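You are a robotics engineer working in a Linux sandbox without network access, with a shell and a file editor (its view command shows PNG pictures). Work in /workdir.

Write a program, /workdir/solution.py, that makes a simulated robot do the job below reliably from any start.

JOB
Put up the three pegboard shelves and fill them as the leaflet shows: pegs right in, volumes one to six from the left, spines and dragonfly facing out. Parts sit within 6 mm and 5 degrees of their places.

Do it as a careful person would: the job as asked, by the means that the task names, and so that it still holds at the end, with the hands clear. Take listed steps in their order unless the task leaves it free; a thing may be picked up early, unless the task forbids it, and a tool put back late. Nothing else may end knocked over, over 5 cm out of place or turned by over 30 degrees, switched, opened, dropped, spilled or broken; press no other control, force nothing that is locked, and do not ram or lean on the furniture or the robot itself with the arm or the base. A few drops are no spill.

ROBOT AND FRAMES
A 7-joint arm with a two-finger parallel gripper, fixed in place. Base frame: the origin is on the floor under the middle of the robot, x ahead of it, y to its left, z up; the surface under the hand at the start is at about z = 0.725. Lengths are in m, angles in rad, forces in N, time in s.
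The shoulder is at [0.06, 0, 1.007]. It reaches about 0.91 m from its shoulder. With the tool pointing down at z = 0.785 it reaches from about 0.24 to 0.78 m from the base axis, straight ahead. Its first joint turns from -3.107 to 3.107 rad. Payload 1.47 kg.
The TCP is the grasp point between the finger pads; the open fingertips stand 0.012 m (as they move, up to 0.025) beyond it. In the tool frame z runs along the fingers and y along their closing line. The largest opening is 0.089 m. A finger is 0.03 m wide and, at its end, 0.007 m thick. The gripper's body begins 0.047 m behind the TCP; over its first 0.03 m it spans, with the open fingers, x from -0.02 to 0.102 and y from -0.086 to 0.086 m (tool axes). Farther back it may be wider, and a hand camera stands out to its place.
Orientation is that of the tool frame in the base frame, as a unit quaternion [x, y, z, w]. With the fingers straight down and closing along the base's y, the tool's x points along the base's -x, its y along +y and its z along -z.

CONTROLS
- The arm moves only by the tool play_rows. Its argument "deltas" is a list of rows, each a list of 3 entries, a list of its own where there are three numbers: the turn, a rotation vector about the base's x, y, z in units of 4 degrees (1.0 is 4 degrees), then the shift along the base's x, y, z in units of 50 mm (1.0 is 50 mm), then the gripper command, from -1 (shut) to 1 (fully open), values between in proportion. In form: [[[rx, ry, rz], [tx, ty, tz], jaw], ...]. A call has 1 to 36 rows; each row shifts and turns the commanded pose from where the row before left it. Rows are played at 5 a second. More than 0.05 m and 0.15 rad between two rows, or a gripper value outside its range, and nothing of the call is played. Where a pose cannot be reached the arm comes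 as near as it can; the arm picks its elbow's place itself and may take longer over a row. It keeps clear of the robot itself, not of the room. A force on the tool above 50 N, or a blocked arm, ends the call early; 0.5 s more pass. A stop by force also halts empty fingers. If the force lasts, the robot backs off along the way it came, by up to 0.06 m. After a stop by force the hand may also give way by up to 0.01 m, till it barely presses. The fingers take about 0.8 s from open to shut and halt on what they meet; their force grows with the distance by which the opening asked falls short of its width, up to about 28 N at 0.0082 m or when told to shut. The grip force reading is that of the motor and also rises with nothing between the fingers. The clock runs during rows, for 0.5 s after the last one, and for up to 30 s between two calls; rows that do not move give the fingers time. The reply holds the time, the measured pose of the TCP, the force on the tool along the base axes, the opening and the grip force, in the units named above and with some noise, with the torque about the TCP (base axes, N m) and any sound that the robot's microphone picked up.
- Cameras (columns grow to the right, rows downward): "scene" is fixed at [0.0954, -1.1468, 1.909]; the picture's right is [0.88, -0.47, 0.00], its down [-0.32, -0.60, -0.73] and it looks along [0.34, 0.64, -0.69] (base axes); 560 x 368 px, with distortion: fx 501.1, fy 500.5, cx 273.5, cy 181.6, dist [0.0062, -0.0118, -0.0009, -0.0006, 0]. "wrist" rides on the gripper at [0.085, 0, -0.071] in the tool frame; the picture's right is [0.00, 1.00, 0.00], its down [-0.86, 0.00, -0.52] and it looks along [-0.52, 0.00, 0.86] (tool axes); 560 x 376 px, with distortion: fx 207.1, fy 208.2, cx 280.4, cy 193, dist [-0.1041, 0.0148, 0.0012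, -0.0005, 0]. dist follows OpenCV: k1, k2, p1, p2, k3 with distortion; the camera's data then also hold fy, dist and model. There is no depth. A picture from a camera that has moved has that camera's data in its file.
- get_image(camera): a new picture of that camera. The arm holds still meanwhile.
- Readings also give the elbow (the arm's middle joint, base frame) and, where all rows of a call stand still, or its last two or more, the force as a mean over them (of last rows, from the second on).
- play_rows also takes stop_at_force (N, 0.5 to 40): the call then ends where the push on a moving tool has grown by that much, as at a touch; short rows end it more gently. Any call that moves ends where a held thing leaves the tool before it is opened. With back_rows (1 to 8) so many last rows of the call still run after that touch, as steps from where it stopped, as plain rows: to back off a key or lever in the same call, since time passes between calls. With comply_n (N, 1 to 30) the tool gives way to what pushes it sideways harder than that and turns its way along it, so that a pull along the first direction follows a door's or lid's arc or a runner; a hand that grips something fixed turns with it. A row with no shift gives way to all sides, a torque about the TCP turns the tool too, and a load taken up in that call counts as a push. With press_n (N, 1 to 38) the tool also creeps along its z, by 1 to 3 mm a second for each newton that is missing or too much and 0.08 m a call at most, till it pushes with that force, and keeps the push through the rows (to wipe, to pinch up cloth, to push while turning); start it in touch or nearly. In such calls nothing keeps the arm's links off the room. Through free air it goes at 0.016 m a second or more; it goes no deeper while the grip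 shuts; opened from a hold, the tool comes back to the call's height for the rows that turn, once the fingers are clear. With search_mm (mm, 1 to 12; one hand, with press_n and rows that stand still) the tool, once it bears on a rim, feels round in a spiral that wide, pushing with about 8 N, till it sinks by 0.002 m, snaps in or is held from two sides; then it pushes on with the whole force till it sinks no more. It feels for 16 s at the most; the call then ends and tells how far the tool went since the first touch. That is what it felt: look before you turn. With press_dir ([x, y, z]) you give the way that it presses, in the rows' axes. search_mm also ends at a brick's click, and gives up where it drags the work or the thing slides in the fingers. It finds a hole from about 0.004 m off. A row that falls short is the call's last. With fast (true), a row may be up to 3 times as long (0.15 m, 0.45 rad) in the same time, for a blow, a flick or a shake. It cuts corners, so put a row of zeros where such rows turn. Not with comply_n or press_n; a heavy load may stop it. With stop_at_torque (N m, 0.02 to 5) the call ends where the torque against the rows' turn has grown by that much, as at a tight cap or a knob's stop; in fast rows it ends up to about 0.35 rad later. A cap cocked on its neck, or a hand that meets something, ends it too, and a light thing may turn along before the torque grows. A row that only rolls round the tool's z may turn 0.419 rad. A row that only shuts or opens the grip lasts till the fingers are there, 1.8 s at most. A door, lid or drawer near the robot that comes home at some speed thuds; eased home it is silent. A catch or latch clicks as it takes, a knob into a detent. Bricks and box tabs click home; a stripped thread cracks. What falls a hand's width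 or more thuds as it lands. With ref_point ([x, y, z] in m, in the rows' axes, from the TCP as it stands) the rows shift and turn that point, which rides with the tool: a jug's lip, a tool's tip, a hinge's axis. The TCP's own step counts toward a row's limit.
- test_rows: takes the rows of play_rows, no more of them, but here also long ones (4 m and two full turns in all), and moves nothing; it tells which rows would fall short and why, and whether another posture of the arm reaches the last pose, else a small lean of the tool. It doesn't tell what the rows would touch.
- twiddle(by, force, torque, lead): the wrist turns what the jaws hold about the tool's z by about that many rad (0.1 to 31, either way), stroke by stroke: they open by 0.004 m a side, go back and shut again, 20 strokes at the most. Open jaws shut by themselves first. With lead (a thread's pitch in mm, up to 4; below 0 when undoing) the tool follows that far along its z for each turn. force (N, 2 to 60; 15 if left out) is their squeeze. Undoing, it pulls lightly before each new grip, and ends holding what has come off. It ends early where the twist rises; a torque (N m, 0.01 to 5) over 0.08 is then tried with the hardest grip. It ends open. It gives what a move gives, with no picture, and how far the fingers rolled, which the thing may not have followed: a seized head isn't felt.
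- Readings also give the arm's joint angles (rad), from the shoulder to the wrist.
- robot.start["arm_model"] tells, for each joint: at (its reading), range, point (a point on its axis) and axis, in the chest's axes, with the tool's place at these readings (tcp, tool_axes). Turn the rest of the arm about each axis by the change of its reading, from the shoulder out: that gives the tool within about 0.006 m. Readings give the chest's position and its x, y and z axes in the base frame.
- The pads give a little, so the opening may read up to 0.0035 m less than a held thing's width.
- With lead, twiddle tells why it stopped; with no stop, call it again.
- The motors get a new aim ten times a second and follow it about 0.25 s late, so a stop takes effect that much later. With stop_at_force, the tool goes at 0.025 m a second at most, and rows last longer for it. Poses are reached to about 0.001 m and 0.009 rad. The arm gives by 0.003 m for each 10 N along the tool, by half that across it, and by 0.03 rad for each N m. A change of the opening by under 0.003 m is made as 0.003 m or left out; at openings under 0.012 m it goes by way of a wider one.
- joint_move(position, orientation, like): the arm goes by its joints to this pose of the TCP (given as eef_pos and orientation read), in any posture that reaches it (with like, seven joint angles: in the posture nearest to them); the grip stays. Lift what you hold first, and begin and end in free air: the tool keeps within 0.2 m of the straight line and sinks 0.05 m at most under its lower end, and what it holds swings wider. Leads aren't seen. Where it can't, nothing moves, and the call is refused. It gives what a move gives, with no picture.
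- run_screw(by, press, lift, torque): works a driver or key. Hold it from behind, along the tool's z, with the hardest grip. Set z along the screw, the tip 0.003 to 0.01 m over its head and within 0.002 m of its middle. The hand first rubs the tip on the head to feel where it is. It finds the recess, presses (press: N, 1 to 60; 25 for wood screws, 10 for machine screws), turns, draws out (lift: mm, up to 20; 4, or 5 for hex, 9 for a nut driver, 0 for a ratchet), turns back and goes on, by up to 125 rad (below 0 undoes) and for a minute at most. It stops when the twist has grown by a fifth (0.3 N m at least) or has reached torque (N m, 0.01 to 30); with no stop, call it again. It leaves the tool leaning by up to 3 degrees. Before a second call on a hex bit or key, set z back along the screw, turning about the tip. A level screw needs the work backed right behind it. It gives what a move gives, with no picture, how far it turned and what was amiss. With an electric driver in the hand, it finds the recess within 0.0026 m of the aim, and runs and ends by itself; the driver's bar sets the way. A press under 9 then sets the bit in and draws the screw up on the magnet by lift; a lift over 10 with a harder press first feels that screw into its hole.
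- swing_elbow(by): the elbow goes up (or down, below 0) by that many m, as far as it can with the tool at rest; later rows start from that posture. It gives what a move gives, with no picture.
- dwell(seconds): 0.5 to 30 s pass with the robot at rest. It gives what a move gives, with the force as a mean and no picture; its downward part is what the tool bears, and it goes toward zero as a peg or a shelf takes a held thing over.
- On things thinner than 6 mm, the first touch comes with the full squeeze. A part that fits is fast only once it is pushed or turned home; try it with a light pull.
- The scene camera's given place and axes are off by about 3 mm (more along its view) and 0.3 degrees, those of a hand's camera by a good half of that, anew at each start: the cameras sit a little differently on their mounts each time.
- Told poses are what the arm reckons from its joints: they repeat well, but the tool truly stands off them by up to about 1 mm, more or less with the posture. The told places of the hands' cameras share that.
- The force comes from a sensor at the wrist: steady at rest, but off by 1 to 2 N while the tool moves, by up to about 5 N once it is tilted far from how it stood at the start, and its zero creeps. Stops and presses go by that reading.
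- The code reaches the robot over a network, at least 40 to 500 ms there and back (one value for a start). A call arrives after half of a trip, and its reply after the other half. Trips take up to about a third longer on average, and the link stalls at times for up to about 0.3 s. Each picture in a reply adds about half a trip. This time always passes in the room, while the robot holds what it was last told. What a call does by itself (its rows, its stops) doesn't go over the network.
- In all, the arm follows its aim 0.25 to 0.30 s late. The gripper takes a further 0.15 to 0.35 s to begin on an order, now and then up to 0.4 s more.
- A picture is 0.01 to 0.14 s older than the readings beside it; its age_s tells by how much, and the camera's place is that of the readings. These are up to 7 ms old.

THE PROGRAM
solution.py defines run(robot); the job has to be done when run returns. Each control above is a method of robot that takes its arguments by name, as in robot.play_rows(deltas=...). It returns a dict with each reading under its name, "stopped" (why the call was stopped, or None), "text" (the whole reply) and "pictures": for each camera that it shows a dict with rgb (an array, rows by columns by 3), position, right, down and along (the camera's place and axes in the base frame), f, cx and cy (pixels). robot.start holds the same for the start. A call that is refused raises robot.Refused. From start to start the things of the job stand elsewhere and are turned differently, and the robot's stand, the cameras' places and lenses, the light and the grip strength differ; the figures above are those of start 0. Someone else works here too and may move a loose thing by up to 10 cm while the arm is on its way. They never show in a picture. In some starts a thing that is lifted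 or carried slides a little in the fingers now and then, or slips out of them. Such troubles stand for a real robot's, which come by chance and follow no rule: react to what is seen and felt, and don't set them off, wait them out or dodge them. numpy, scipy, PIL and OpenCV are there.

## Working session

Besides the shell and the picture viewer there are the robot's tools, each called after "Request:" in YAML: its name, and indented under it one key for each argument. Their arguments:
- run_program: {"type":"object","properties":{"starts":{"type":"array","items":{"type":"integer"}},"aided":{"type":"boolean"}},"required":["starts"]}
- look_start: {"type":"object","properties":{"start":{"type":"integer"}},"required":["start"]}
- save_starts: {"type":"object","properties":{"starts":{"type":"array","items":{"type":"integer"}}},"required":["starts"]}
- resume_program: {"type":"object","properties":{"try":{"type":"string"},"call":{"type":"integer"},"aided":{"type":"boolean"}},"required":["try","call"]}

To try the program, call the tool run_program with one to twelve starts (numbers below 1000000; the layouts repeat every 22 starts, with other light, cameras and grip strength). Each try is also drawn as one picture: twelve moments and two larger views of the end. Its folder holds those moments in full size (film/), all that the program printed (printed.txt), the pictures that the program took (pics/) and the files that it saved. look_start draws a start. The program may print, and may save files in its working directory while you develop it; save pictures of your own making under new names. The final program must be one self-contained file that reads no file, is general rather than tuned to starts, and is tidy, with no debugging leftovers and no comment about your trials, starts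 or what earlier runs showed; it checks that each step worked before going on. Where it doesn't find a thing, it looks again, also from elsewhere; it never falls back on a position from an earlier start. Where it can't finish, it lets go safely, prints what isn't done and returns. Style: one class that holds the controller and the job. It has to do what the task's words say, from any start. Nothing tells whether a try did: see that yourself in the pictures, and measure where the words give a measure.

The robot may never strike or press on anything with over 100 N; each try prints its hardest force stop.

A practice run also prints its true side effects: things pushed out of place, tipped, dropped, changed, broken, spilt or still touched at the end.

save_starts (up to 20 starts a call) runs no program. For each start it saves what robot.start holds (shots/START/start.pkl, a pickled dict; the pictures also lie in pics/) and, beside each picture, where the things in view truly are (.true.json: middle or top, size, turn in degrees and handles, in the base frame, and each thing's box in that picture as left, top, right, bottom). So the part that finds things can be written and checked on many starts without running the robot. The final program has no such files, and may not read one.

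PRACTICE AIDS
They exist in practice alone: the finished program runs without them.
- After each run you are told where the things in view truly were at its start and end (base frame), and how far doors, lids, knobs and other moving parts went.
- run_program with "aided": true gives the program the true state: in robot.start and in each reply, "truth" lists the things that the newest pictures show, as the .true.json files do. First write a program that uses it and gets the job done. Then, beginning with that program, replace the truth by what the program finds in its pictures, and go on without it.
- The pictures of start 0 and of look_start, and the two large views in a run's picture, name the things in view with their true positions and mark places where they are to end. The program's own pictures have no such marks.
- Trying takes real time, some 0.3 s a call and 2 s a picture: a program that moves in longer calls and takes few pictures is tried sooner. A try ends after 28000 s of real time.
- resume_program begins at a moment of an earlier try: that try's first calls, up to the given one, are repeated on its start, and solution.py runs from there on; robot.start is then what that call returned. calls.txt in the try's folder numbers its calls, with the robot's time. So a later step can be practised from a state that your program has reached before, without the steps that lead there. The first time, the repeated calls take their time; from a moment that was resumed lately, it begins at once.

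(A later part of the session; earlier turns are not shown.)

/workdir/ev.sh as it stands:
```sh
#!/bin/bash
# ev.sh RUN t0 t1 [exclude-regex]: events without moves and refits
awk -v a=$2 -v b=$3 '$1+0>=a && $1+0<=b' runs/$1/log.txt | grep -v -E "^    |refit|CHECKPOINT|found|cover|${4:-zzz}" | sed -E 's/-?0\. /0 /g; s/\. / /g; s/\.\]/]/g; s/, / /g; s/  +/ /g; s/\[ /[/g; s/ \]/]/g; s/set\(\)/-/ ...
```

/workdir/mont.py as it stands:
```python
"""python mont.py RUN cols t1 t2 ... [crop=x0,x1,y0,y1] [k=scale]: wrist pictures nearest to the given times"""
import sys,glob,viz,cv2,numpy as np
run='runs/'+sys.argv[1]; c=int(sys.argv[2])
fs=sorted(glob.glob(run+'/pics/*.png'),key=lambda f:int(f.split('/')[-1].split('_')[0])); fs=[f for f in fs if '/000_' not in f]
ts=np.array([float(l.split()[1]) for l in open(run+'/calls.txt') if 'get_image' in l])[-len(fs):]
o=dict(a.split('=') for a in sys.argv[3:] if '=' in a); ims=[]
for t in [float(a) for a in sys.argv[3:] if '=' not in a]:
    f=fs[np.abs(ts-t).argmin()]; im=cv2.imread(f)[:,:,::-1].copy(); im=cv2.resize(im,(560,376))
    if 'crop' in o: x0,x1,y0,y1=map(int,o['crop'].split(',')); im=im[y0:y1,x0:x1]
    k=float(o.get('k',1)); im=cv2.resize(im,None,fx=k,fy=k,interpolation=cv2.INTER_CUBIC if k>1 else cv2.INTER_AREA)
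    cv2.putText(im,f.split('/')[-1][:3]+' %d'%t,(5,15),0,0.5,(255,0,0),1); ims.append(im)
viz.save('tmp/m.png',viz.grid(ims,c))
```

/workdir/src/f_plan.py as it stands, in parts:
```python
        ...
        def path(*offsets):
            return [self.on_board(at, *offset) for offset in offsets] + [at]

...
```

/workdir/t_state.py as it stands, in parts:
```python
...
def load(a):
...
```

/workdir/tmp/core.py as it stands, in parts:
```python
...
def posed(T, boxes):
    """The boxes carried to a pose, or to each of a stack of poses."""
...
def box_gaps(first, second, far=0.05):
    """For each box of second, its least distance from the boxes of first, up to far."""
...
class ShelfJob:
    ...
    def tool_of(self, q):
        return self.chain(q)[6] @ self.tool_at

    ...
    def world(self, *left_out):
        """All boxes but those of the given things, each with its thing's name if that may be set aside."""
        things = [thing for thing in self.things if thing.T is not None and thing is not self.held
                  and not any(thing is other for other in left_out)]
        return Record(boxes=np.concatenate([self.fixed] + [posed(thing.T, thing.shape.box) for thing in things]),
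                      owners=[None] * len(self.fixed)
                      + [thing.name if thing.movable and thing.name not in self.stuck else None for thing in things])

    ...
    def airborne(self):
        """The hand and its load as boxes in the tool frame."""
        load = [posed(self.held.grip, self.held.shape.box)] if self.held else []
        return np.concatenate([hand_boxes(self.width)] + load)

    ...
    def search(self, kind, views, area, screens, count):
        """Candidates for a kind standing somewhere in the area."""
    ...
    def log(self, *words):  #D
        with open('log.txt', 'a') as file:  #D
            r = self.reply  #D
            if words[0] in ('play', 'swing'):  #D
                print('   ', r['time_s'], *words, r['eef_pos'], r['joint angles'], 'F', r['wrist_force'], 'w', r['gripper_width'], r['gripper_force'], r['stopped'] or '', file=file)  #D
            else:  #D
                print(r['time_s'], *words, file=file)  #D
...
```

Request:
run_program:
  starts: [226,227,228,229,230,231,237,240,223,236,238,239]
  aided: false

```text
start 226: the program ran to its end; ended at 2090 s after 1048 calls; force stops 0; side effects: none; picture: runs/032_start226/film.png
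truly, at the start (base frame, m): oak peg middle [0.55, 0.058, 0.746], turned -90.0 degrees; oak peg middle [0.55, 0.012, 0.746], turned -90.0 degrees; short walnut board middle [0.54, -0.275, 0.783], turned 0.0 degrees; oak peg middle [0.55, -0.038, 0.746], turned -90.0 degrees; oak peg middle [0.55, -0.088, 0.746], turned -90.0 degrees; long walnut board middle [0.66, -0.38, 0.783], turned -90.0 degrees; oak peg middle [0.55, -0.138, 0.746], turned -90.0 degrees; oak peg middle [0.55, -0.192, 0.746], turned -90.0 degrees; short walnut board middle [0.54, -0.345, 0.783], turned 0.0 degrees; blue pocket volume middle [0.625, 0.219, 0.79], turned -92.0 degrees; green pocket volume middle [0.698, 0.403, 0.79], turned -79.0 degrees; red pocket volume middle [0.622, 0.116, 0.79], turned -85.0 degrees; cream pocket volume middle [0.73, 0.216, 0.79], turned -120.0 degrees; teal pocket volume middle [0.617, 0.17, 0.79], turned -84.0 degrees; brown pocket volume middle [0.602, 0.295, 0.79], turned -77.0 degrees; small black bookend middle [0.361, 0.209, 0.765], turned 38.0 degrees
truly, at the end (base frame, m): oak peg middle [0.775, 0.231, 0.888], turned -90.0 degrees; oak peg middle [0.777, 0.151, 0.888], turned -91.0 degrees; short walnut board middle [0.762, 0.19, 0.9], turned 90.0 degrees; oak peg middle [0.777, 0.071, 0.808], turned -91.0 degrees; oak peg middle [0.777, -0.169, 0.808], turned -90.0 degrees; long walnut board middle [0.762, -0.049, 0.82], turned 90.0 degrees; oak peg middle [0.777, -0.25, 0.968], turned -89.0 degrees; oak peg middle [0.777, -0.33, 0.968], turned -89.0 degrees; short walnut board middle [0.762, -0.291, 0.98], turned 90.0 degrees; blue pocket volume middle [0.763, 0.009, 0.893], turned -90.0 degrees; green pocket volume middle [0.76, -0.014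, 0.893], turned -90.0 degrees; red pocket volume middle [0.762, -0.037, 0.893], turned -90.0 degrees; cream pocket volume middle [0.76, -0.061, 0.893], turned -90.0 degrees; teal pocket volume middle [0.761, -0.083, 0.893], turned -90.0 degrees; brown pocket volume middle [0.762, -0.108, 0.893], turned -90.0 degrees; small black bookend middle [0.762, 0.041, 0.868], turned 92.0 degrees
the plant is not where it was
All parts are in their places.

start 227: the program ran to its end; ended at 2198 s after 992 calls; force stops 0; side effects: none; picture: runs/032_start227/film.png
truly, at the start (base frame, m): oak peg middle [0.55, 0.158, 0.746], turned -90.0 degrees; oak peg middle [0.55, 0.112, 0.746], turned -90.0 degrees; short walnut board middle [0.54, -0.175, 0.783], turned 0.0 degrees; oak peg middle [0.55, 0.062, 0.746], turned -90.0 degrees; oak peg middle [0.55, 0.012, 0.746], turned -90.0 degrees; long walnut board middle [0.66, -0.28, 0.783], turned -90.0 degrees; oak peg middle [0.55, -0.038, 0.746], turned -90.0 degrees; oak peg middle [0.55, -0.092, 0.746], turned -90.0 degrees; short walnut board middle [0.54, -0.245, 0.783], turned 0.0 degrees; blue pocket volume middle [0.746, 0.316, 0.79], turned -111.0 degrees; green pocket volume middle [0.743, 0.449, 0.79], turned -107.0 degrees; red pocket volume middle [0.637, 0.205, 0.79], turned -79.0 degrees; cream pocket volume middle [0.628, 0.337, 0.79], turned -110.0 degrees; teal pocket volume middle [0.614, 0.274, 0.79], turned -87.0 degrees; brown pocket volume middle [0.609, 0.447, 0.79], turned -107.0 degrees; small black bookend middle [0.511, 0.262, 0.765], turned 40.0 degrees
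truly, at the end (base frame, m): oak peg middle [0.777, 0.331, 0.888], turned -90.0 degrees; oak peg middle [0.777, 0.251, 0.888], turned -91.0 degrees; short walnut board middle [0.762, 0.29, 0.9], turned 90.0 degrees; oak peg middle [0.777, 0.171, 0.808], turned -91.0 degrees; oak peg middle [0.777, -0.068, 0.808], turned -92.0 degrees; long walnut board middle [0.762, 0.051, 0.82], turned 90.0 degrees; oak peg middle [0.777, -0.149, 0.968], turned -91.0 degrees; oak peg middle [0.777, -0.229, 0.968], turned -90.0 degrees; short walnut board middle [0.762, -0.19, 0.98], turned 90.0 degrees; blue pocket volume middle [0.764, 0.109, 0.893], turned -90.0 degrees; green pocket volume middle [0.761, 0.086, 0.893], turned -90.0 degrees; red pocket volume middle [0.76, 0.062, 0.893], turned -90.0 degrees; cream pocket volume middle [0.76, 0.039, 0.893], turned -90.0 degrees; teal pocket volume middle [0.76, 0.015, 0.893], turned -90.0 degrees; brown pocket volume middle [0.76, -0.007, 0.893], turned -90.0 degrees; small black bookend middle [0.761, -0.042, 0.868], turned -90.0 degrees
the arm found no way there
All parts are in their places.

start 228: the program ran to its end; ended at 1668 s after 915 calls; force stops 0; side effects: none; picture: runs/032_start228/film.png
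truly, at the start (base frame, m): oak peg middle [0.55, 0.058, 0.746], turned -90.0 degrees; oak peg middle [0.55, 0.012, 0.746], turned -90.0 degrees; short walnut board middle [0.54, -0.275, 0.783], turned 0.0 degrees; oak peg middle [0.55, -0.038, 0.746], turned -90.0 degrees; oak peg middle [0.55, -0.088, 0.746], turned -90.0 degrees; long walnut board middle [0.66, -0.38, 0.783], turned -90.0 degrees; oak peg middle [0.55, -0.138, 0.746], turned -90.0 degrees; oak peg middle [0.55, -0.192, 0.746], turned -90.0 degrees; short walnut board middle [0.54, -0.345, 0.783], turned 0.0 degrees; blue pocket volume middle [0.521, 0.117, 0.79], turned -82.0 degrees; green pocket volume middle [0.734, 0.393, 0.79], turned -64.0 degrees; red pocket volume middle [0.638, 0.113, 0.79], turned -90.0 degrees; cream pocket volume middle [0.693, 0.254, 0.79], turned -120.0 degrees; teal pocket volume middle [0.658, 0.177, 0.79], turned -64.0 degrees; brown pocket volume middle [0.601, 0.319, 0.79], turned -89.0 degrees; small black bookend middle [0.391, 0.37, 0.765], turned 102.0 degrees
truly, at the end (base frame, m): oak peg middle [0.777, 0.231, 0.888], turned -90.0 degrees; oak peg middle [0.777, 0.151, 0.888], turned -90.0 degrees; short walnut board middle [0.762, 0.189, 0.9], turned 90.0 degrees; oak peg middle [0.777, 0.071, 0.808], turned -91.0 degrees; oak peg middle [0.777, -0.169, 0.808], turned -90.0 degrees; long walnut board middle [0.762, -0.051, 0.82], turned 90.0 degrees; oak peg middle [0.777, -0.25, 0.968], turned -90.0 degrees; oak peg middle [0.777, -0.331, 0.968], turned -89.0 degrees; short walnut board middle [0.762, -0.291, 0.98], turned 90.0 degrees; blue pocket volume middle [0.762, 0.009, 0.893], turned -90.0 degrees; green pocket volume middle [0.76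, -0.015, 0.893], turned -90.0 degrees; red pocket volume middle [0.762, -0.039, 0.893], turned -90.0 degrees; cream pocket volume middle [0.759, -0.062, 0.893], turned -90.0 degrees; teal pocket volume middle [0.76, -0.085, 0.893], turned -90.0 degrees; brown pocket volume middle [0.76, -0.108, 0.893], turned -90.0 degrees; small black bookend middle [0.764, 0.04, 0.868], turned 91.0 degrees
All parts are in their places.

start 229: the program ran to its end; ended at 2150 s after 1074 calls; force stops 0; side effects: none; picture: runs/032_start229/film.png
truly, at the start (base frame, m): oak peg middle [0.55, 0.158, 0.746], turned -90.0 degrees; oak peg middle [0.55, 0.112, 0.746], turned -90.0 degrees; short walnut board middle [0.54, -0.175, 0.783], turned 0.0 degrees; oak peg middle [0.55, 0.062, 0.746], turned -90.0 degrees; oak peg middle [0.55, 0.012, 0.746], turned -90.0 degrees; long walnut board middle [0.66, -0.28, 0.783], turned -90.0 degrees; oak peg middle [0.55, -0.038, 0.746], turned -90.0 degrees; oak peg middle [0.55, -0.092, 0.746], turned -90.0 degrees; short walnut board middle [0.54, -0.245, 0.783], turned 0.0 degrees; blue pocket volume middle [0.618, 0.322, 0.79], turned -93.0 degrees; green pocket volume middle [0.49, 0.424, 0.79], turned -94.0 degrees; red pocket volume middle [0.662, 0.218, 0.79], turned -98.0 degrees; cream pocket volume middle [0.516, 0.242, 0.79], turned -124.0 degrees; teal pocket volume middle [0.625, 0.268, 0.79], turned -95.0 degrees; brown pocket volume middle [0.621, 0.408, 0.79], turned -63.0 degrees; small black bookend middle [0.758, 0.324, 0.765], turned -77.0 degrees
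truly, at the end (base frame, m): oak peg middle [0.774, 0.331, 0.888], turned -91.0 degrees; oak peg middle [0.773, 0.251, 0.888], turned -91.0 degrees; short walnut board middle [0.762, 0.29, 0.9], turned 90.0 degrees; oak peg middle [0.773, 0.172, 0.808], turned -92.0 degrees; oak peg middle [0.777, -0.068, 0.808], turned -92.0 degrees; long walnut board middle [0.762, 0.052, 0.82], turned 90.0 degrees; oak peg middle [0.777, -0.148, 0.968], turned -92.0 degrees; oak peg middle [0.777, -0.229, 0.968], turned -91.0 degrees; short walnut board middle [0.762, -0.188, 0.98], turned 90.0 degrees; blue pocket volume middle [0.763, 0.109, 0.893], turned -90.0 degrees; green pocket volume middle [0.761, 0.086, 0.893], turned -90.0 degrees; red pocket volume middle [0.761, 0.064, 0.893], turned -90.0 degrees; cream pocket volume middle [0.761, 0.041, 0.893], turned -89.0 degrees; teal pocket volume middle [0.761, 0.017, 0.893], turned -90.0 degrees; brown pocket volume middle [0.759, -0.008, 0.893], turned -90.0 degrees; small black bookend middle [0.759, -0.04, 0.868], turned -90.0 degrees
All parts are in their places.

start 230: the program ran to its end; ended at 2618 s after 1260 calls; force stops 0; side effects: none; picture: runs/032_start230/film.png
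truly, at the start (base frame, m): oak peg middle [0.55, 0.058, 0.746], turned -90.0 degrees; oak peg middle [0.55, 0.012, 0.746], turned -90.0 degrees; short walnut board middle [0.54, -0.275, 0.783], turned 0.0 degrees; oak peg middle [0.55, -0.038, 0.746], turned -90.0 degrees; oak peg middle [0.55, -0.088, 0.746], turned -90.0 degrees; long walnut board middle [0.66, -0.38, 0.783], turned -90.0 degrees; oak peg middle [0.55, -0.138, 0.746], turned -90.0 degrees; oak peg middle [0.55, -0.192, 0.746], turned -90.0 degrees; short walnut board middle [0.54, -0.345, 0.783], turned 0.0 degrees; blue pocket volume middle [0.549, 0.2, 0.79], turned -89.0 degrees; green pocket volume middle [0.755, 0.313, 0.79], turned -105.0 degrees; red pocket volume middle [0.753, 0.152, 0.79], turned -73.0 degrees; cream pocket volume middle [0.665, 0.216, 0.79], turned -83.0 degrees; teal pocket volume middle [0.551, 0.142, 0.79], turned -107.0 degrees; brown pocket volume middle [0.647, 0.291, 0.79], turned -97.0 degrees; small black bookend middle [0.33, 0.329, 0.765], turned 144.0 degrees
truly, at the end (base frame, m): oak peg middle [0.777, 0.231, 0.888], turned -90.0 degrees; oak peg middle [0.777, 0.151, 0.888], turned -91.0 degrees; short walnut board middle [0.762, 0.193, 0.9], turned 90.0 degrees; oak peg middle [0.775, 0.071, 0.808], turned -90.0 degrees; oak peg middle [0.777, -0.169, 0.808], turned -90.0 degrees; long walnut board middle [0.762, -0.051, 0.82], turned 90.0 degrees; oak peg middle [0.777, -0.248, 0.968], turned -92.0 degrees; oak peg middle [0.777, -0.328, 0.968], turned -91.0 degrees; short walnut board middle [0.761, -0.287, 0.98], turned 89.0 degrees; blue pocket volume middle [0.375, 0.229, 0.79], turned -54.0 degrees; green pocket volume middle [0.403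, -0.489, 0.79], turned -145.0 degrees; red pocket volume middle [0.343, -0.577, 0.79], turned -154.0 degrees; cream pocket volume middle [0.494, -0.497, 0.79], turned -137.0 degrees; teal pocket volume middle [0.282, -0.698, 0.79], turned -162.0 degrees; brown pocket volume middle [0.615, 0.32, 0.79], turned -60.0 degrees; small black bookend middle [0.33, 0.329, 0.765], turned 144.0 degrees
the long board slipped out of the fingers
the left board cannot be put there as it is held
the right board slipped out of the fingers
there is no way to take the right board to its place
the fingers did not get hold of the right board
the right board is not where it was
there is no way to take the right board to its place
there is no way to take the right board to its place
Not done: right board, left bookend, volume 1, volume 2, volume 3, volume 4, volume 5, volume 6, right bookend, plant, frame, vase

start 231: the program ran to its end; ended at 1903 s after 1015 calls; force stops 0; side effects: none; picture: runs/032_start231/film.png
truly, at the start (base frame, m): oak peg middle [0.55, 0.058, 0.746], turned -90.0 degrees; oak peg middle [0.55, 0.012, 0.746], turned -90.0 degrees; short walnut board middle [0.54, -0.275, 0.783], turned 0.0 degrees; oak peg middle [0.55, -0.038, 0.746], turned -90.0 degrees; oak peg middle [0.55, -0.088, 0.746], turned -90.0 degrees; long walnut board middle [0.66, -0.38, 0.783], turned -90.0 degrees; oak peg middle [0.55, -0.138, 0.746], turned -90.0 degrees; oak peg middle [0.55, -0.192, 0.746], turned -90.0 degrees; short walnut board middle [0.54, -0.345, 0.783], turned 0.0 degrees; blue pocket volume middle [0.664, 0.217, 0.79], turned -93.0 degrees; green pocket volume middle [0.733, 0.399, 0.79], turned -75.0 degrees; red pocket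 volume middle [0.649, 0.113, 0.79], turned -93.0 degrees; cream pocket volume middle [0.524, 0.251, 0.79], turned -101.0 degrees; teal pocket volume middle [0.632, 0.16, 0.79], turned -95.0 degrees; brown pocket volume middle [0.764, 0.259, 0.79], turned -90.0 degrees; small black bookend middle [0.512, 0.401, 0.765], turned 78.0 degrees
truly, at the end (base frame, m): oak peg middle [0.776, 0.231, 0.888], turned -90.0 degrees; oak peg middle [0.777, 0.151, 0.888], turned -91.0 degrees; short walnut board middle [0.762, 0.189, 0.9], turned 90.0 degrees; oak peg middle [0.777, 0.071, 0.808], turned -91.0 degrees; oak peg middle [0.776, -0.17, 0.808], turned -90.0 degrees; long walnut board middle [0.762, -0.05, 0.82], turned 90.0 degrees; oak peg middle [0.777, -0.25, 0.968], turned -90.0 degrees; oak peg middle [0.777, -0.331, 0.968], turned -89.0 degrees; short walnut board middle [0.762, -0.291, 0.98], turned 90.0 degrees; blue pocket volume middle [0.761, 0.008, 0.893], turned -90.0 degrees; green pocket volume middle [0.76, -0.016, 0.893], turned -90.0 degrees; red pocket volume middle [0.762, -0.038, 0.893], turned -90.0 degrees; cream pocket volume middle [0.762, -0.06, 0.893], turned -90.0 degrees; teal pocket volume middle [0.76, -0.085, 0.893], turned -90.0 degrees; brown pocket volume middle [0.76, -0.109, 0.893], turned -90.0 degrees; small black bookend middle [0.762, 0.04, 0.868], turned 91.0 degrees
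All parts are in their places.

start 237: the program ran to its end; ended at 2682 s after 1402 calls; force stops 0; side effects: none; picture: runs/032_start237/film.png
truly, at the start (base frame, m): oak peg middle [0.55, 0.008, 0.746], turned -90.0 degrees; oak peg middle [0.55, -0.038, 0.746], turned -90.0 degrees; short walnut board middle [0.54, -0.325, 0.783], turned 0.0 degrees; oak peg middle [0.55, -0.088, 0.746], turned -90.0 degrees; oak peg middle [0.55, -0.138, 0.746], turned -90.0 degrees; long walnut board middle [0.66, -0.43, 0.783], turned -90.0 degrees; oak peg middle [0.55, -0.188, 0.746], turned -90.0 degrees; oak peg middle [0.55, -0.242, 0.746], turned -90.0 degrees; short walnut board middle [0.54, -0.395, 0.783], turned 0.0 degrees; blue pocket volume middle [0.701, 0.16, 0.79], turned -96.0 degrees; green pocket volume middle [0.587, 0.345, 0.79], turned -112.0 degrees; red pocket volume middle [0.649, 0.069, 0.79], turned -89.0 degrees; cream pocket volume middle [0.661, 0.216, 0.79], turned -83.0 degrees; teal pocket volume middle [0.643, 0.114, 0.79], turned -87.0 degrees; brown pocket volume middle [0.702, 0.298, 0.79], turned -95.0 degrees; small black bookend middle [0.496, 0.184, 0.765], turned -169.0 degrees
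truly, at the end (base frame, m): oak peg middle [0.777, 0.181, 0.888], turned -91.0 degrees; oak peg middle [0.777, 0.102, 0.888], turned -92.0 degrees; short walnut board middle [0.762, 0.142, 0.9], turned 90.0 degrees; oak peg middle [0.775, 0.021, 0.808], turned -90.0 degrees; oak peg middle [0.777, -0.218, 0.808], turned -92.0 degrees; long walnut board middle [0.762, -0.098, 0.82], turned 90.0 degrees; oak peg middle [0.777, -0.299, 0.968], turned -91.0 degrees; oak peg middle [0.777, -0.38, 0.968], turned -89.0 degrees; short walnut board middle [0.762, -0.338, 0.98], turned 90.0 degrees; blue pocket volume middle [0.76, -0.042, 0.893], turned -90.0 degrees; green pocket volume middle [0.761, -0.064, 0.893], turned -90.0 degrees; red pocket volume middle [0.76, -0.088, 0.893], turned -90.0 degrees; cream pocket volume middle [0.76, -0.111, 0.893], turned -90.0 degrees; teal pocket volume middle [0.76, -0.134, 0.893], turned -90.0 degrees; brown pocket volume middle [0.76, -0.158, 0.893], turned -90.0 degrees; small black bookend middle [0.719, 0.05, 0.741], turned -76.0 degrees
the volume 1 is not where it was
the volume 2 slipped out of the fingers
the right bookend slipped out of the fingers
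the right bookend slipped out of the fingers
there is no way to take the right bookend to its place
there is no way to take the right bookend to its place
there is no way to take the right bookend to its place
there is no way to take the right bookend to its place
Not done: right bookend

start 240: the program ran to its end; ended at 1882 s after 976 calls; force stops 0; side effects: none; picture: runs/032_start240/film.png
truly, at the start (base frame, m): oak peg middle [0.55, 0.008, 0.746], turned -90.0 degrees; oak peg middle [0.55, -0.038, 0.746], turned -90.0 degrees; short walnut board middle [0.54, -0.325, 0.783], turned 0.0 degrees; oak peg middle [0.55, -0.088, 0.746], turned -90.0 degrees; oak peg middle [0.55, -0.138, 0.746], turned -90.0 degrees; long walnut board middle [0.66, -0.43, 0.783], turned -90.0 degrees; oak peg middle [0.55, -0.188, 0.746], turned -90.0 degrees; oak peg middle [0.55, -0.242, 0.746], turned -90.0 degrees; short walnut board middle [0.54, -0.395, 0.783], turned 0.0 degrees; blue pocket volume middle [0.6, 0.173, 0.79], turned -93.0 degrees; green pocket volume middle [0.591, 0.352, 0.79], turned -77.0 degrees; red pocket volume middle [0.74, 0.082, 0.79], turned -110.0 degrees; cream pocket volume middle [0.603, 0.224, 0.79], turned -97.0 degrees; teal pocket volume middle [0.621, 0.089, 0.79], turned -87.0 degrees; brown pocket volume middle [0.695, 0.28, 0.79], turned -94.0 degrees; small black bookend middle [0.525, 0.28, 0.765], turned -79.0 degrees
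truly, at the end (base frame, m): oak peg middle [0.777, 0.18, 0.888], turned -89.0 degrees; oak peg middle [0.777, 0.101, 0.888], turned -90.0 degrees; short walnut board middle [0.762, 0.138, 0.9], turned 90.0 degrees; oak peg middle [0.777, 0.021, 0.808], turned -91.0 degrees; oak peg middle [0.777, -0.22, 0.808], turned -90.0 degrees; long walnut board middle [0.762, -0.101, 0.82], turned 90.0 degrees; oak peg middle [0.777, -0.301, 0.968], turned -89.0 degrees; oak peg middle [0.777, -0.38, 0.968], turned -89.0 degrees; short walnut board middle [0.54, -0.395, 0.783], turned 0.0 degrees; blue pocket volume middle [0.587, -0.54, 0.79], turned -136.0 degrees; green pocket volume middle [0.591, 0.352, 0.79], turned -77.0 degrees; red pocket volume middle [0.376, -0.511, 0.79], turned -148.0 degrees; cream pocket volume middle [0.603, 0.224, 0.79], turned -97.0 degrees; teal pocket volume middle [0.285, -0.507, 0.79], turned -156.0 degrees; brown pocket volume middle [0.695, 0.28, 0.79], turned -94.0 degrees; small black bookend middle [0.525, 0.28, 0.765], turned -79.0 degrees
the left board is not where it was
there is no way to take the left board to its place
there is no way to take the left board to its place
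there is no way to take the left board to its place
there is no way to take the left board to its place
Not done: left board, right board, left bookend, volume 1, volume 2, volume 3, volume 4, volume 5, volume 6, right bookend, plant, frame, vase

start 223: the program ran to its end; ended at 2841 s after 1254 calls; force stops 0; side effects: none; picture: runs/032_start223/film.png
truly, at the start (base frame, m): oak peg middle [0.55, 0.008, 0.746], turned -90.0 degrees; oak peg middle [0.55, -0.038, 0.746], turned -90.0 degrees; short walnut board middle [0.54, -0.325, 0.783], turned 0.0 degrees; oak peg middle [0.55, -0.088, 0.746], turned -90.0 degrees; oak peg middle [0.55, -0.138, 0.746], turned -90.0 degrees; long walnut board middle [0.66, -0.43, 0.783], turned -90.0 degrees; oak peg middle [0.55, -0.188, 0.746], turned -90.0 degrees; oak peg middle [0.55, -0.242, 0.746], turned -90.0 degrees; short walnut board middle [0.54, -0.395, 0.783], turned 0.0 degrees; blue pocket volume middle [0.614, 0.153, 0.79], turned -93.0 degrees; green pocket volume middle [0.642, 0.322, 0.79], turned -94.0 degrees; red pocket volume middle [0.739, 0.106, 0.79], turned -53.0 degrees; cream pocket volume middle [0.552, 0.206, 0.79], turned -75.0 degrees; teal pocket volume middle [0.585, 0.061, 0.79], turned -72.0 degrees; brown pocket volume middle [0.611, 0.273, 0.79], turned -85.0 degrees; small black bookend middle [0.432, 0.233, 0.765], turned -110.0 degrees
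truly, at the end (base frame, m): oak peg middle [0.777, 0.181, 0.888], turned -90.0 degrees; oak peg middle [0.777, 0.101, 0.888], turned -91.0 degrees; short walnut board middle [0.762, 0.141, 0.9], turned 90.0 degrees; oak peg middle [0.777, 0.021, 0.808], turned -91.0 degrees; oak peg middle [0.777, -0.218, 0.808], turned -92.0 degrees; long walnut board middle [0.762, -0.099, 0.82], turned 90.0 degrees; oak peg middle [0.777, -0.299, 0.968], turned -91.0 degrees; oak peg middle [0.777, -0.38, 0.968], turned -90.0 degrees; short walnut board middle [0.762, -0.339, 0.98], turned 90.0 degrees; blue pocket volume middle [0.759, -0.042, 0.893], turned -90.0 degrees; green pocket volume middle [0.759, -0.064, 0.893], turned -90.0 degrees; red pocket volume middle [0.759, -0.088, 0.893], turned -90.0 degrees; cream pocket volume middle [0.759, -0.111, 0.893], turned -90.0 degrees; teal pocket volume middle [0.759, -0.134, 0.893], turned -90.0 degrees; brown pocket volume middle [0.758, -0.159, 0.893], turned -90.0 degrees; small black bookend middle [0.774, -0.192, 0.853], turned -92.0 degrees
something stood in the way
the right bookend does not stand where it was left
there is no way to take the right bookend to its place
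there is no way to take the right bookend to its place
there is no way to take the right bookend to its place
there is no way to take the right bookend to its place
Not done: right bookend

start 236: the program ran to its end; ended at 2386 s after 1059 calls; force stops 0; side effects: none; picture: runs/032_start236/film.png
truly, at the start (base frame, m): oak peg middle [0.55, 0.058, 0.746], turned -90.0 degrees; oak peg middle [0.55, 0.012, 0.746], turned -90.0 degrees; short walnut board middle [0.54, -0.275, 0.783], turned 0.0 degrees; oak peg middle [0.55, -0.038, 0.746], turned -90.0 degrees; oak peg middle [0.55, -0.088, 0.746], turned -90.0 degrees; long walnut board middle [0.66, -0.38, 0.783], turned -90.0 degrees; oak peg middle [0.55, -0.138, 0.746], turned -90.0 degrees; oak peg middle [0.55, -0.192, 0.746], turned -90.0 degrees; short walnut board middle [0.54, -0.345, 0.783], turned 0.0 degrees; blue pocket volume middle [0.632, 0.204, 0.79], turned -87.0 degrees; green pocket volume middle [0.511, 0.37, 0.79], turned -56.0 degrees; red pocket volume middle [0.707, -0.018, 0.79], turned -59.0 degrees; cream pocket volume middle [0.586, 0.252, 0.79], turned -89.0 degrees; teal pocket volume middle [0.608, 0.151, 0.79], turned -95.0 degrees; brown pocket volume middle [0.717, 0.267, 0.79], turned -102.0 degrees; small black bookend middle [0.844, 0.334, 0.765], turned 55.0 degrees
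truly, at the end (base frame, m): oak peg middle [0.777, 0.231, 0.888], turned -90.0 degrees; oak peg middle [0.777, 0.151, 0.888], turned -90.0 degrees; short walnut board middle [0.762, 0.19, 0.9], turned 90.0 degrees; oak peg middle [0.777, 0.071, 0.808], turned -91.0 degrees; oak peg middle [0.777, -0.169, 0.808], turned -91.0 degrees; long walnut board middle [0.762, -0.051, 0.82], turned 90.0 degrees; oak peg middle [0.777, -0.25, 0.968], turned -90.0 degrees; oak peg middle [0.777, -0.331, 0.968], turned -89.0 degrees; short walnut board middle [0.762, -0.29, 0.98], turned 90.0 degrees; blue pocket volume middle [0.761, 0.008, 0.893], turned -90.0 degrees; green pocket volume middle [0.76, -0.015, 0.893], turned -90.0 degrees; red pocket volume middle [0.76, -0.038, 0.893], turned -90.0 degrees; cream pocket volume middle [0.761, -0.062, 0.893], turned -90.0 degrees; teal pocket volume middle [0.761, -0.085, 0.893], turned -90.0 degrees; brown pocket volume middle [0.76, -0.108, 0.893], turned -90.0 degrees; small black bookend middle [0.762, 0.04, 0.868], turned 89.0 degrees
All parts are in their places.

start 238: the program ran to its end; ended at 1889 s after 976 calls; force stops 1, the hardest at 109 N; side effects: none; picture: runs/032_start238/film.png
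truly, at the start (base frame, m): oak peg middle [0.55, 0.058, 0.746], turned -90.0 degrees; oak peg middle [0.55, 0.012, 0.746], turned -90.0 degrees; short walnut board middle [0.54, -0.275, 0.783], turned 0.0 degrees; oak peg middle [0.55, -0.038, 0.746], turned -90.0 degrees; oak peg middle [0.55, -0.088, 0.746], turned -90.0 degrees; long walnut board middle [0.66, -0.38, 0.783], turned -90.0 degrees; oak peg middle [0.55, -0.138, 0.746], turned -90.0 degrees; oak peg middle [0.55, -0.192, 0.746], turned -90.0 degrees; short walnut board middle [0.54, -0.345, 0.783], turned 0.0 degrees; blue pocket volume middle [0.629, 0.218, 0.79], turned -92.0 degrees; green pocket volume middle [0.674, 0.379, 0.79], turned -99.0 degrees; red pocket volume middle [0.626, 0.103, 0.79], turned -94.0 degrees; cream pocket volume middle [0.558, 0.275, 0.79], turned -97.0 degrees; teal pocket volume middle [0.611, 0.15, 0.79], turned -91.0 degrees; brown pocket volume middle [0.698, 0.283, 0.79], turned -100.0 degrees; small black bookend middle [0.384, 0.207, 0.765], turned 83.0 degrees
truly, at the end (base frame, m): oak peg middle [0.777, 0.231, 0.888], turned -90.0 degrees; oak peg middle [0.777, 0.151, 0.888], turned -90.0 degrees; short walnut board middle [0.762, 0.189, 0.9], turned 90.0 degrees; oak peg middle [0.777, 0.071, 0.808], turned -90.0 degrees; oak peg middle [0.777, -0.169, 0.808], turned -90.0 degrees; long walnut board middle [0.762, -0.05, 0.82], turned 90.0 degrees; oak peg middle [0.777, -0.249, 0.968], turned -90.0 degrees; oak peg middle [0.777, -0.331, 0.968], turned -88.0 degrees; short walnut board middle [0.762, -0.291, 0.98], turned 90.0 degrees; blue pocket volume middle [0.764, 0.007, 0.893], turned -90.0 degrees; green pocket volume middle [0.761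, -0.016, 0.893], turned -90.0 degrees; red pocket volume middle [0.761, -0.038, 0.893], turned -90.0 degrees; cream pocket volume middle [0.763, -0.061, 0.893], turned -90.0 degrees; teal pocket volume middle [0.761, -0.085, 0.893], turned -90.0 degrees; brown pocket volume middle [0.761, -0.108, 0.893], turned -90.0 degrees; small black bookend middle [0.761, 0.039, 0.868], turned 92.0 degrees
All parts are in their places.

start 239: the program ran to its end; ended at 3004 s after 1451 calls; force stops 0; side effects: none; picture: runs/032_start239/film.png
truly, at the start (base frame, m): oak peg middle [0.55, 0.108, 0.746], turned -90.0 degrees; oak peg middle [0.55, 0.062, 0.746], turned -90.0 degrees; short walnut board middle [0.54, -0.225, 0.783], turned 0.0 degrees; oak peg middle [0.55, 0.012, 0.746], turned -90.0 degrees; oak peg middle [0.55, -0.038, 0.746], turned -90.0 degrees; long walnut board middle [0.66, -0.33, 0.783], turned -90.0 degrees; oak peg middle [0.55, -0.088, 0.746], turned -90.0 degrees; oak peg middle [0.55, -0.142, 0.746], turned -90.0 degrees; short walnut board middle [0.54, -0.295, 0.783], turned 0.0 degrees; blue pocket volume middle [0.653, 0.267, 0.79], turned -86.0 degrees; green pocket volume middle [0.608, 0.431, 0.79], turned -62.0 degrees; red pocket volume middle [0.745, 0.165, 0.79], turned -106.0 degrees; cream pocket volume middle [0.547, 0.303, 0.79], turned -57.0 degrees; teal pocket volume middle [0.63, 0.213, 0.79], turned -99.0 degrees; brown pocket volume middle [0.72, 0.382, 0.79], turned -100.0 degrees; small black bookend middle [0.747, 0.255, 0.765], turned 16.0 degrees
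truly, at the end (base frame, m): oak peg middle [0.777, 0.28, 0.888], turned -90.0 degrees; oak peg middle [0.777, 0.2, 0.888], turned -91.0 degrees; short walnut board middle [0.762, 0.24, 0.9], turned 90.0 degrees; oak peg middle [0.777, 0.12, 0.808], turned -90.0 degrees; oak peg middle [0.777, -0.12, 0.808], turned -90.0 degrees; long walnut board middle [0.762, -0.002, 0.82], turned 90.0 degrees; oak peg middle [0.777, -0.2, 0.968], turned -90.0 degrees; oak peg middle [0.777, -0.281, 0.968], turned -89.0 degrees; short walnut board middle [0.762, -0.242, 0.98], turned 90.0 degrees; blue pocket volume middle [0.763, 0.058, 0.893], turned -90.0 degrees; green pocket volume middle [0.76, 0.035, 0.893], turned -90.0 degrees; red pocket volume middle [0.759, 0.011, 0.893], turned -90.0 degrees; cream pocket volume middle [0.762, -0.012, 0.893], turned -90.0 degrees; teal pocket volume middle [0.76, -0.035, 0.893], turned -90.0 degrees; brown pocket volume middle [0.76, -0.058, 0.893], turned -90.0 degrees; small black bookend middle [0.763, 0.089, 0.868], turned 91.0 degrees
the peg 2 did not come to rest as it should
the volume 4 slipped out of the fingers
the fingers did not get hold of the volume 4
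the fingers did not get hold of the volume 4
the fingers did not get hold of the volume 4
the volume 4 cannot be put there as it is held
the volume 6 does not stand where it was left
All parts are in their places.
```

```bash
cd /workdir; grep -n -i "force" runs/032_start238/log.txt | grep -v stop_at_force | cut -c1-220 | head -5; T=$(grep -i "force" runs/032_start238/log.txt | grep -v stop_at_force | head -1 | awk '{print int($1)}'); awk -v a=$((T-22)) -v b=$((T+8)) '$1+0>=a && $1+0<=b' runs/032_start238/log.txt | grep -v refit | cut -c1-200
```

```text
802:    1163.7 swing like [ 0.4   0.4   0.22  1.69 -0.22  0.51  0.61] off 0.5 [0.6609, 0.4184, 1.2297] [0.478, 0.26, 0.129, 1.642, -0.15, 0.005, 0.288] F [-4.3, -12.5, -5.5] w 0.0352 0.0 the force on the tool passed its 
    1143.4 play 25 {'stop_at_force': 13} [0.72, 0.001, 0.954] [0.777, 1.168, -1.59, 1.649, -1.274, -1.07, 2.08] F [0.6, 0.0, -1.7] w 0.022 28.3 
1143.4 grip volume 1 1 0.68 0.48 [ 2.  0. -8. -0. -1. -0.] 
    1146.1 play 8 {'stop_at_force': 7} [0.7201, 0.0072, 0.9317] [0.796, 1.208, -1.574, 1.681, -1.232, -1.054, 2.058] F [1.1, 0.3, -2.0] w 0.022 28.0 
    1148.8 play 19 {'stop_at_force': 5} [0.7194, 0.007, 0.9258] [0.798, 1.21, -1.562, 1.695, -1.22, -1.047, 2.042] F [0.0, 0.7, -1.0] w 0.022 27.9 stopped in row 10: the force on the tool changed by a
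1148.8 released off [-0.3 -0.8  0.5 -0.2 -0.  -0.1]
    1150.0 play 1 {} [0.7204, 0.0067, 0.9258] [0.794, 1.21, -1.56, 1.689, -1.222, -1.047, 2.044] F [1.0, 0.5, 0.1] w 0.0352 0.0 
    1151.6 play 4 {} [0.6658, 0.0074, 0.9644] [0.944, 1.141, -1.686, 1.911, -1.271, -1.129, 1.976] F [1.0, 0.3, -0.5] w 0.0352 0.0 
    1153.1 play 4 {} [0.6097, 0.0083, 1.002] [1.1, 1.101, -1.854, 2.093, -1.356, -1.194, 1.927] F [1.1, 0.4, 0.1] w 0.0352 0.1 
    1155.4 swing like [ 1.39  0.42 -1.37  2.29 -0.31 -0.04  0.85] off 0.03 [0.658, 0.0416, 0.9724] [1.395, 0.424, -1.363, 2.288, -0.283, -0.04, 0.829] F [1.3, 0.5, -0.1] w 0.0352 0.1 
    1158.0 swing like [ 0.67  0.83 -1.37  1.89 -1.31 -1.17  1.43] off 0.02 [0.6577, -0.0272, 0.9725] [0.661, 0.808, -1.356, 1.899, -1.321, -1.148, 1.419] F [1.1, -0.6, 0.2] w 0.0352 0.1 
1158.0 INSPECT volume 1 [ 2.4 -1.6  0.   0.   0.   0.2] True 
1158.0 plan volume 2 (set(), 14.7, [0.729, -0.016], '', [12.0, 2.0, 20.0], 'straight', [0.0, 0.0, 1.0], 0.026, [-40.0, 0.0, 34.0], [0.46, 0.27, -0.85])
1158.0 CHECKPOINT volume 2
    1161.8 swing like [ 0.61  0.33 -0.72  1.37 -0.58 -0.58  1.14] off 0.06 [0.7177, 0.1617, 1.4618] [0.579, 0.318, -0.653, 1.377, -0.559, -0.564, 1.089] F [1.2, -0.5, -0.2] w 0.0352 0.1 
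    1163.7 swing like [ 0.4   0.4   0.22  1.69 -0.22  0.51  0.61] off 0.5 [0.6609, 0.4184, 1.2297] [0.478, 0.26, 0.129, 1.642, -0.15, 0.005, 0.288] F [-4.3, -12.5, -5.5] w 0.0352 0.0 the force on the 
    1165.2 swing like [ 0.1  -0.14  0.43  1.83 -0.45  0.28  0.98] off 0.01 [0.5874, 0.3275, 1.3074] [0.105, -0.141, 0.424, 1.826, -0.463, 0.286, 0.995] F [0.6, -0.4, 0.0] w 0.0352 0.0 
    1167.9 swing like [-0.33  0.8   1.25  1.61 -1.14  0.85  1.09] off 0.05 [0.6362, 0.3826, 0.9888] [-0.305, 0.756, 1.201, 1.618, -1.084, 0.808, 1.075] F [0.9, 0.2, -0.2] w 0.0352 0.1 
    1169.2 play 1 {} [0.6362, 0.3826, 0.9888] [-0.305, 0.756, 1.201, 1.618, -1.084, 0.808, 1.075] F [0.9, 0.1, -0.1] w 0.0484 0.1 
```

```bash
cd /workdir && T=$(grep "TROUBLE" runs/032_start240/log.txt | head -1 | awk '{print int($1)}'); awk -v a=$((T-90)) -v b=$((T+330)) '$1+0>=a && $1+0<=b' runs/032_start240/log.txt | grep -v -E "^    |CHECKPOINT|refit (peg|vol|vase|plant|frame|.*bookend|long|right)" | sed -E 's/-?0\. /0 /g; s/\. / /g; s/\.\]/]/g; s/, / /g; s/  +/ /g' | cut -c1-140 | head -32
```

```text
863.1 grip left board 1 0.5 0.5 [ 1 -1 0 0 0 -1] 
869.1 grip left board 1 0.42 0.44 [-19 1 -1 0 0 -0] 
877.2 released off [ 1.5 -0.5 1.9 0 -0.1 0 ]
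891.9 refit left board 2 0.011 [ 1 -1.9 0 0 0 0 ] 0.5 154 
891.9 refit left board 1 0.002 [ 0.2 -0.7 0 0 0 0.2] 0.51 78 
891.9 refit left board 1 0.022 [ 0.2 -0.7 0 0 0 0.2] 0.51 78 
891.9 INSPECT left board [ 2.5 -2.4 0 0 0 -0.1] False 
891.9 plan left board ({'volume 1'} 14.1 [0.761 0.14] '' [0.0 0.0 0.0] 'straight' [0.0 0.0 1.0] 0.016 [-23.0 0.0 0.0] [1.0 -0.0 0.03])
891.9 plan volume 1 (set() 6.2 [0.586 -0.54] 'aside' [0.0 0.0 0.0] 'straight' [0.0 0.0 1.0] 0.016 [-2.0 0.0 51.0] [0.26 -0.01 -0.97])
911.0 learn volume 1 [0 0 0] 0.11 0.25 
914.2 grip volume 1 1 0.58 0.6 [ 1 0 2 0 0 -0] 
921.0 grip volume 1 1 0.47 0.45 [0 0 0 0 0 -0] 
934.3 released off [ 0.6 0 -0.1 0.1 -0.1 -0.1]
938.8 plan left board (set() 3.2 [0.761 0.14] '' [0.0 0.0 0.0] 'straight' [0.0 0.0 1.0] 0.016 [-23.0 0.0 0.0] [1.0 -0.0 0.03])
947.6 refit left board 1 0.011 [11 3.5 0 0 0 0.1] 0.41 31 
947.6 refit left board 1 0.002 [-0.2 0 0 0 0 0.1] 0.4 33 
947.6 refit left board 1 0.022 [-0.7 -1.6 0 0 0 -1.4] 0.4 31 
951.7 refit left board 2 0.011 [ 0.1 8.6 0 0 0 0.1] 0.27 72 
951.7 refit left board 1 0.002 [-5.7 -0.6 0 0 0 -1.1] 0.09 34 
951.7 refit left board 1 0.022 [ 36.4 -20.7 0 0 0 -7.2] 0.22 29 
952.9 TROUBLE the left board is not where it was 
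954.1 SEEK left board [0.775 0.141 0.9 ]
980.3 sighted [ 0.673 -0.015 0.733] 0.33 0.32
996.8 sighted [0.647 0.263 0.778] 0.3 0.27
1018.6 sighted [ 0.761 -0.036 0.836] 0.3 0.28
1036.5 sighted [ 0.763 -0.104 0.836] 0.28 0.25
1069.0 sighted [0.705 0.116 0.733] 0.27 0.24
1078.4 sighted [0.647 0.24 0.807] 0.26 0.28
1106.9 sighted [ 0.65 -0.046 0.733] 0.29 0.28
1131.4 sighted [ 0.672 -0.023 0.733] 0.29 0.26
1162.8 sighted [0.219 0.122 0.8 ] 0.28 0.28
1198.7 sighted [ 0.473 -0.096 0.789] 0.3 0.3
```

```bash
cd /workdir && cat > tmp/t2.py <<'EOF'
import sys; sys.path.insert(0,'/workdir')
from t_state import *
import re,glob
j,th=load('032_238:1158')
a=np.array([0.579,0.318,-0.653,1.377,-0.559,-0.564,1.089]); b=np.array([0.4,0.4,0.22,1.69,-0.22,0.51,0.61]); c=np.array([0.478,0.26,0.129,1.642,-0.15,0.005,0.288])
j.width=0.0352; j.held=None; w=j.world()
np.set_printoptions(suppress=True,precision=3,linewidth=160)
for q in list(np.linspace(a,b,6))+[c]:
    T=j.tool_of(q); g=C.box_gaps(C.posed(T,j.airborne()),w.boxes,0.3); print(T[0,:3,3],T[0,:3,2],g.argmin(),g.min().round(3))
print(w.boxes[g.argmin()][:,3],w.boxes[g.argmin()][3])
# statistics: smallest model gap on joint lines in real runs
offs=[]
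for f in glob.glob('runs/03[0-2]_*/log.txt'):
    for l in open(f):
        m=re.search(r'swing like .* off ([0-9.]+)',l)
        if m: offs.append(float(m.group(1)))
offs=np.array(offs); print(len(offs),[(t,(offs>t).sum()) for t in (0.1,0.2,0.3,0.5,1)])
EOF
timeout 200 python tmp/t2.py 2>&1 | tail -10; grep -A0 "1163.7" runs/032_start238/calls.txt | cut -c1-300; grep -c "force on the tool passed" runs/03*/log.txt | grep -v ":0"; python mont.py 032_start238 2 1158 1171
```

```text
== 032_238:1158 volume 2 [-140.  430.   65.] [0. 0. 1.]
[0.718 0.162 1.46 ] [0.888 0.311 0.339] 9 0.194
[0.759 0.193 1.376] [0.957 0.266 0.114] 9 0.158
[0.775 0.236 1.278] [ 0.955  0.256 -0.149] 9 0.141
[0.76  0.286 1.174] [ 0.868  0.268 -0.418] 4 0.09
[0.713 0.338 1.074] [ 0.696  0.28  -0.661] 7 0.057
[0.635 0.384 0.988] [ 0.455  0.272 -0.848] 7 0.01
[0.661 0.419 1.23 ] [ 0.772  0.544 -0.328] 7 -0.009
[0.266 0.546 1.325 1.   ] [0.95  0.103 0.6   1.   ]
6924 [(0.1, np.int64(635)), (0.2, np.int64(279)), (0.3, np.int64(222)), (0.5, np.int64(149)), (1, np.int64(20))]
595 1163.7 s joint_move
runs/030_start0/log.txt:1
runs/032_start238/log.txt:1
```

```bash
cd /workdir
./ev.sh 032_start230 1150 2200 "learn|grip |sighted|refused" 130 | sed -n '/right board/,$p' | head -24; echo; T=$(grep "TROUBLE" runs/032_start223/log.txt | head -1 | awk '{print int($1)}'); ./ev.sh 032_start223 $((T-110)) $((T+260)) "refused" 160 | head -24
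```

```text
1470.0 plan right board (- 3.0 [0.76 -0.291] '' [0.0 0.0 0.0] 'straight' [0.0 0.0 1.0] 0.016 [-23.0 0.0 0.0] [-0.0 -0.0 -1.0])
1502.1 TROUBLE the right board slipped out of the fingers 
1502.1 SEEK right board [0.629 -0.29 1.011]
1543.9 FOUND right board [0.501 -0.354 0.754] up [0.24 0.12 0.96] 0.54 [1 0 -0.02 0 0] 
1543.9 SEEK frame [0.576 -0.436 0.769]
1582.6 FOUND frame [0.577 -0.523 0.736] up [1 0 -0] 0.6 [0.9 0 -0.01 0 1] 
1582.6 plan right board None
1582.6 plan right board None
1582.6 shift 3.6 [16 0 -0] shove -
1582.6 loose right board shove (- np.float64(0.6))
1631.5 REMEASURE right board [-5 -6 -6 1 4 -2] up [0.24 0.15 0.96] 0.62 
1631.5 plan right board None
1631.5 plan right board None
1631.5 shift 6.0 [-16 0 0] shove -
1631.5 loose right board shove (- np.float64(0.7))
1671.6 REMEASURE right board [1 6 -5 0 3 -0] up [0.2 0.12 0.97] 0.63 
1671.6 plan right board None
1671.6 plan right board None
1671.6 shift 3.9 [16 0 -0] shove -
1671.6 loose right board shove (- np.float64(0.6))
1707.6 REMEASURE right board [-6 -7 -7 0 4 -2] up [0.22 0.14 0.96] 0.51 
1707.6 plan right board None
1707.6 plan right board None
1707.6 shift 5.1 [-14 8 0] shove -

1329.0 learn left bookend [0 0 0] 0.12 0.26 
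1333.6 grip left bookend 1 0.47 0.45 [-1 0 0 0 1 -0] 
1338.7 grip left bookend 1 0.49 0.49 [0 0 0 0 1 0] 
1345.7 grip left bookend 1 0.42 0.45 [-1 0 0 0 0 0] 
1353.7 released off [0.2 0.1 0.7 0 0 -0.2]
1368.1 INSPECT left bookend [5.7 -0.6 0 0 0 -2.5]  
1368.1 plan left bookend (- 3.1 [0.761 -0.01] '' [0.0 0.0 0.0] 'straight' [0.0 0.0 1.0] 0.016 [-17.0 -1.0 4.0] [0.97 -0.04 -0.22])
1388.9 learn left bookend [0.3 0 0] 0.35 0.35 
1393.5 grip left bookend 1 0.56 0.57 [0 0 0 0 0 0] 
1395.8 grip left bookend 1 0.6 0.6 [0 0 0 0 0 -0] 
1402.6 grip left bookend 1 0.5 0.5 [0 0 1 0 0 0] 
1409.3 released off [0.7 0.1 -0.3 -0.1 -0.3 0.1]
1421.4 INSPECT left bookend [1.2 -0.4 0 0 0 -0.8] True 
1421.4 plan volume 1 (- 4.9 [0.761 -0.042] '' [0.0 0.0 0.0] 'straight' [0.0 0.0 1.0] 0.016 [-40.0 0.0 46.0] [0.45 -0.22 -0.87])
1437.2 SHORT time_s: 1437.2 eef_pos: [0.3393 -0.1332 0.925] orientation: [0.941 -0.216 0.252 0.057] wrist_force: [-0.3 -0.4 -0.1] moment: [0.07 -0.04 0.05] grip
1439.0 TROUBLE something stood in the way 
1476.0 plan volume 1 (- 5.2 [0.727 -0.042] '' [0.0 0.0 0.0] 'straight' [0.0 0.0 1.0] 0.016 [-33.0 0.0 34.0] [0.08 -0.04 -1.0])
1506.6 learn volume 1 [-0.8 0.4 0] 0.32 0.25 
1511.4 grip volume 1 1 0.67 0.7 [3 -1 1 0 0 0] 
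1516.2 grip volume 1 1 0.73 0.73 [-1 0 0 0 0 -0] 
1524.0 grip volume 1 1 0.76 0.76 [-1 0 0 0 0 0] 
1532.3 released off [-0.2 0.2 -0.5 0.1 0.1 -0.1]
1548.0 INSPECT volume 1 [-32.2 0.7 0 0 0 -0.2]  
1566.3 pushed volume 1 [0 0.1 0.4 -0.1 -0.1 0.1]
```

```bash
cd /workdir && ./ev.sh 032_start230 1900 2620 "learn|grip |sighted|refused|None|shift|loose|REMEAS" 130 | tail -12; echo; T=$(grep "TROUBLE the right" runs/032_start223/log.txt | head -1 | awk '{print int($1)}'); ./ev.sh 032_start223 $((T-150)) $((T+200)) "refused|None" 160 | sed -n '/right bookend/,$p' | head -20; echo $T; grep -c FOUND runs/032_start223/log.txt
```

```text
2193.2 FOUND right board [0.522 -0.394 0.753] up [-0.19 0.15 0.97] 0.54 [1 0 -0.03 0 0] 
2193.2 plan right board (- 6.6 [0.584 0.199] 'aside' [0.0 20.0 0.0] 'straight' [-1.0 0.0 0.0] 0.025 [-50.0 0.0 0.0] [0.6 -0.61 -0.
2240.1 released off [-0.2 -0.8 10.3 -0.5 -0.1 0]
2259.3 plan right board (- 1.8 [0.76 -0.291] '' [0.0 0.0 0.0] 'straight' [0.0 0.0 1.0] 0.016 [-23.0 0.0 0.0] [-0.0 0.0 -1.0])
2313.2 released off [3.3 -0.7 4.2 0 -0.1 -0.1]
2327.2 INSPECT right board [-0.8 4.4 0 0 0 -1.2]  
2327.2 plan right board (- 1.8 [0.76 -0.291] '' [0.0 0.0 0.0] 'straight' [0.0 0.0 1.0] 0.016 [-23.0 0.0 0.0] [1.0 -0.02 0.03])
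2344.2 TROUBLE the right board is not where it was 
2344.2 SEEK right board [0.768 -0.29 0.98]
2521.9 FOUND right board [0.805 0.018 0.778] up [-1 0 0] 0.45 [1 0.01 -0.01 0.01 1] 
2521.9 TROUBLE there is no way to take the right board to its place 
2545.8 TROUBLE there is no way to take the right board to its place 

2228.0 pushed right bookend [-0.1 0.2 -0.4 -0.1 0.4 -0.1]
2243.1 INSPECT right bookend [-29.9 -10.3 0 0 0 0]  
2257.8 pushed right bookend [0.4 -0.2 -0.5 -0.2 0 0.1]
2268.0 INSPECT right bookend [-30 2.2 0 0 0 1.7]  
2284.2 pushed right bookend [-1.8 -1.9 0.4 -0.1 0.1 -0.2]
2297.0 INSPECT right bookend [-3.9 -2.1 0 0 0 -0.4]  
2311.7 pushed right bookend [-1.1 -1.2 -0.1 0.2 0.1 -0.2]
2325.3 INSPECT right bookend [-3.4 -2.4 0 0 0 -0.1]  
2336.9 pushed right bookend [-0.8 -0.8 -0.4 -0.1 0.2 -0.3]
2348.8 INSPECT right bookend [-2.9 -5.3 0 0 0 3.5]  
2364.2 pushed right bookend [-0.7 0.7 -0.1 0.2 -0.1 0]
2376.0 TROUBLE the right bookend does not stand where it was left 
2379.1 SEEK right bookend [0.758 -0.19 0.868]
2405.3 sighted [0.774 -0.193 0.852] 0.61 0.58
2432.4 FOUND right bookend [0.774 -0.192 0.852] up [1 0 0.03] 0.59 [1 0 -0.02 0 1] 
2432.4 TROUBLE there is no way to take the right bookend to its place 
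2463.2 TROUBLE there is no way to take the right bookend to its place 
2490.8 TROUBLE there is no way to take the right bookend to its place 
2519.2 TROUBLE there is no way to take the right bookend to its place 
2545.7 plan plant (- 1.9 [0.761 -0.34] '' [0.0 0.0 0.0] 'straight' [0.0 0.0 1.0] 0.016 [-7.0 0.0 0.0] [0.29 -0.76 -0.57])
2376
1
```

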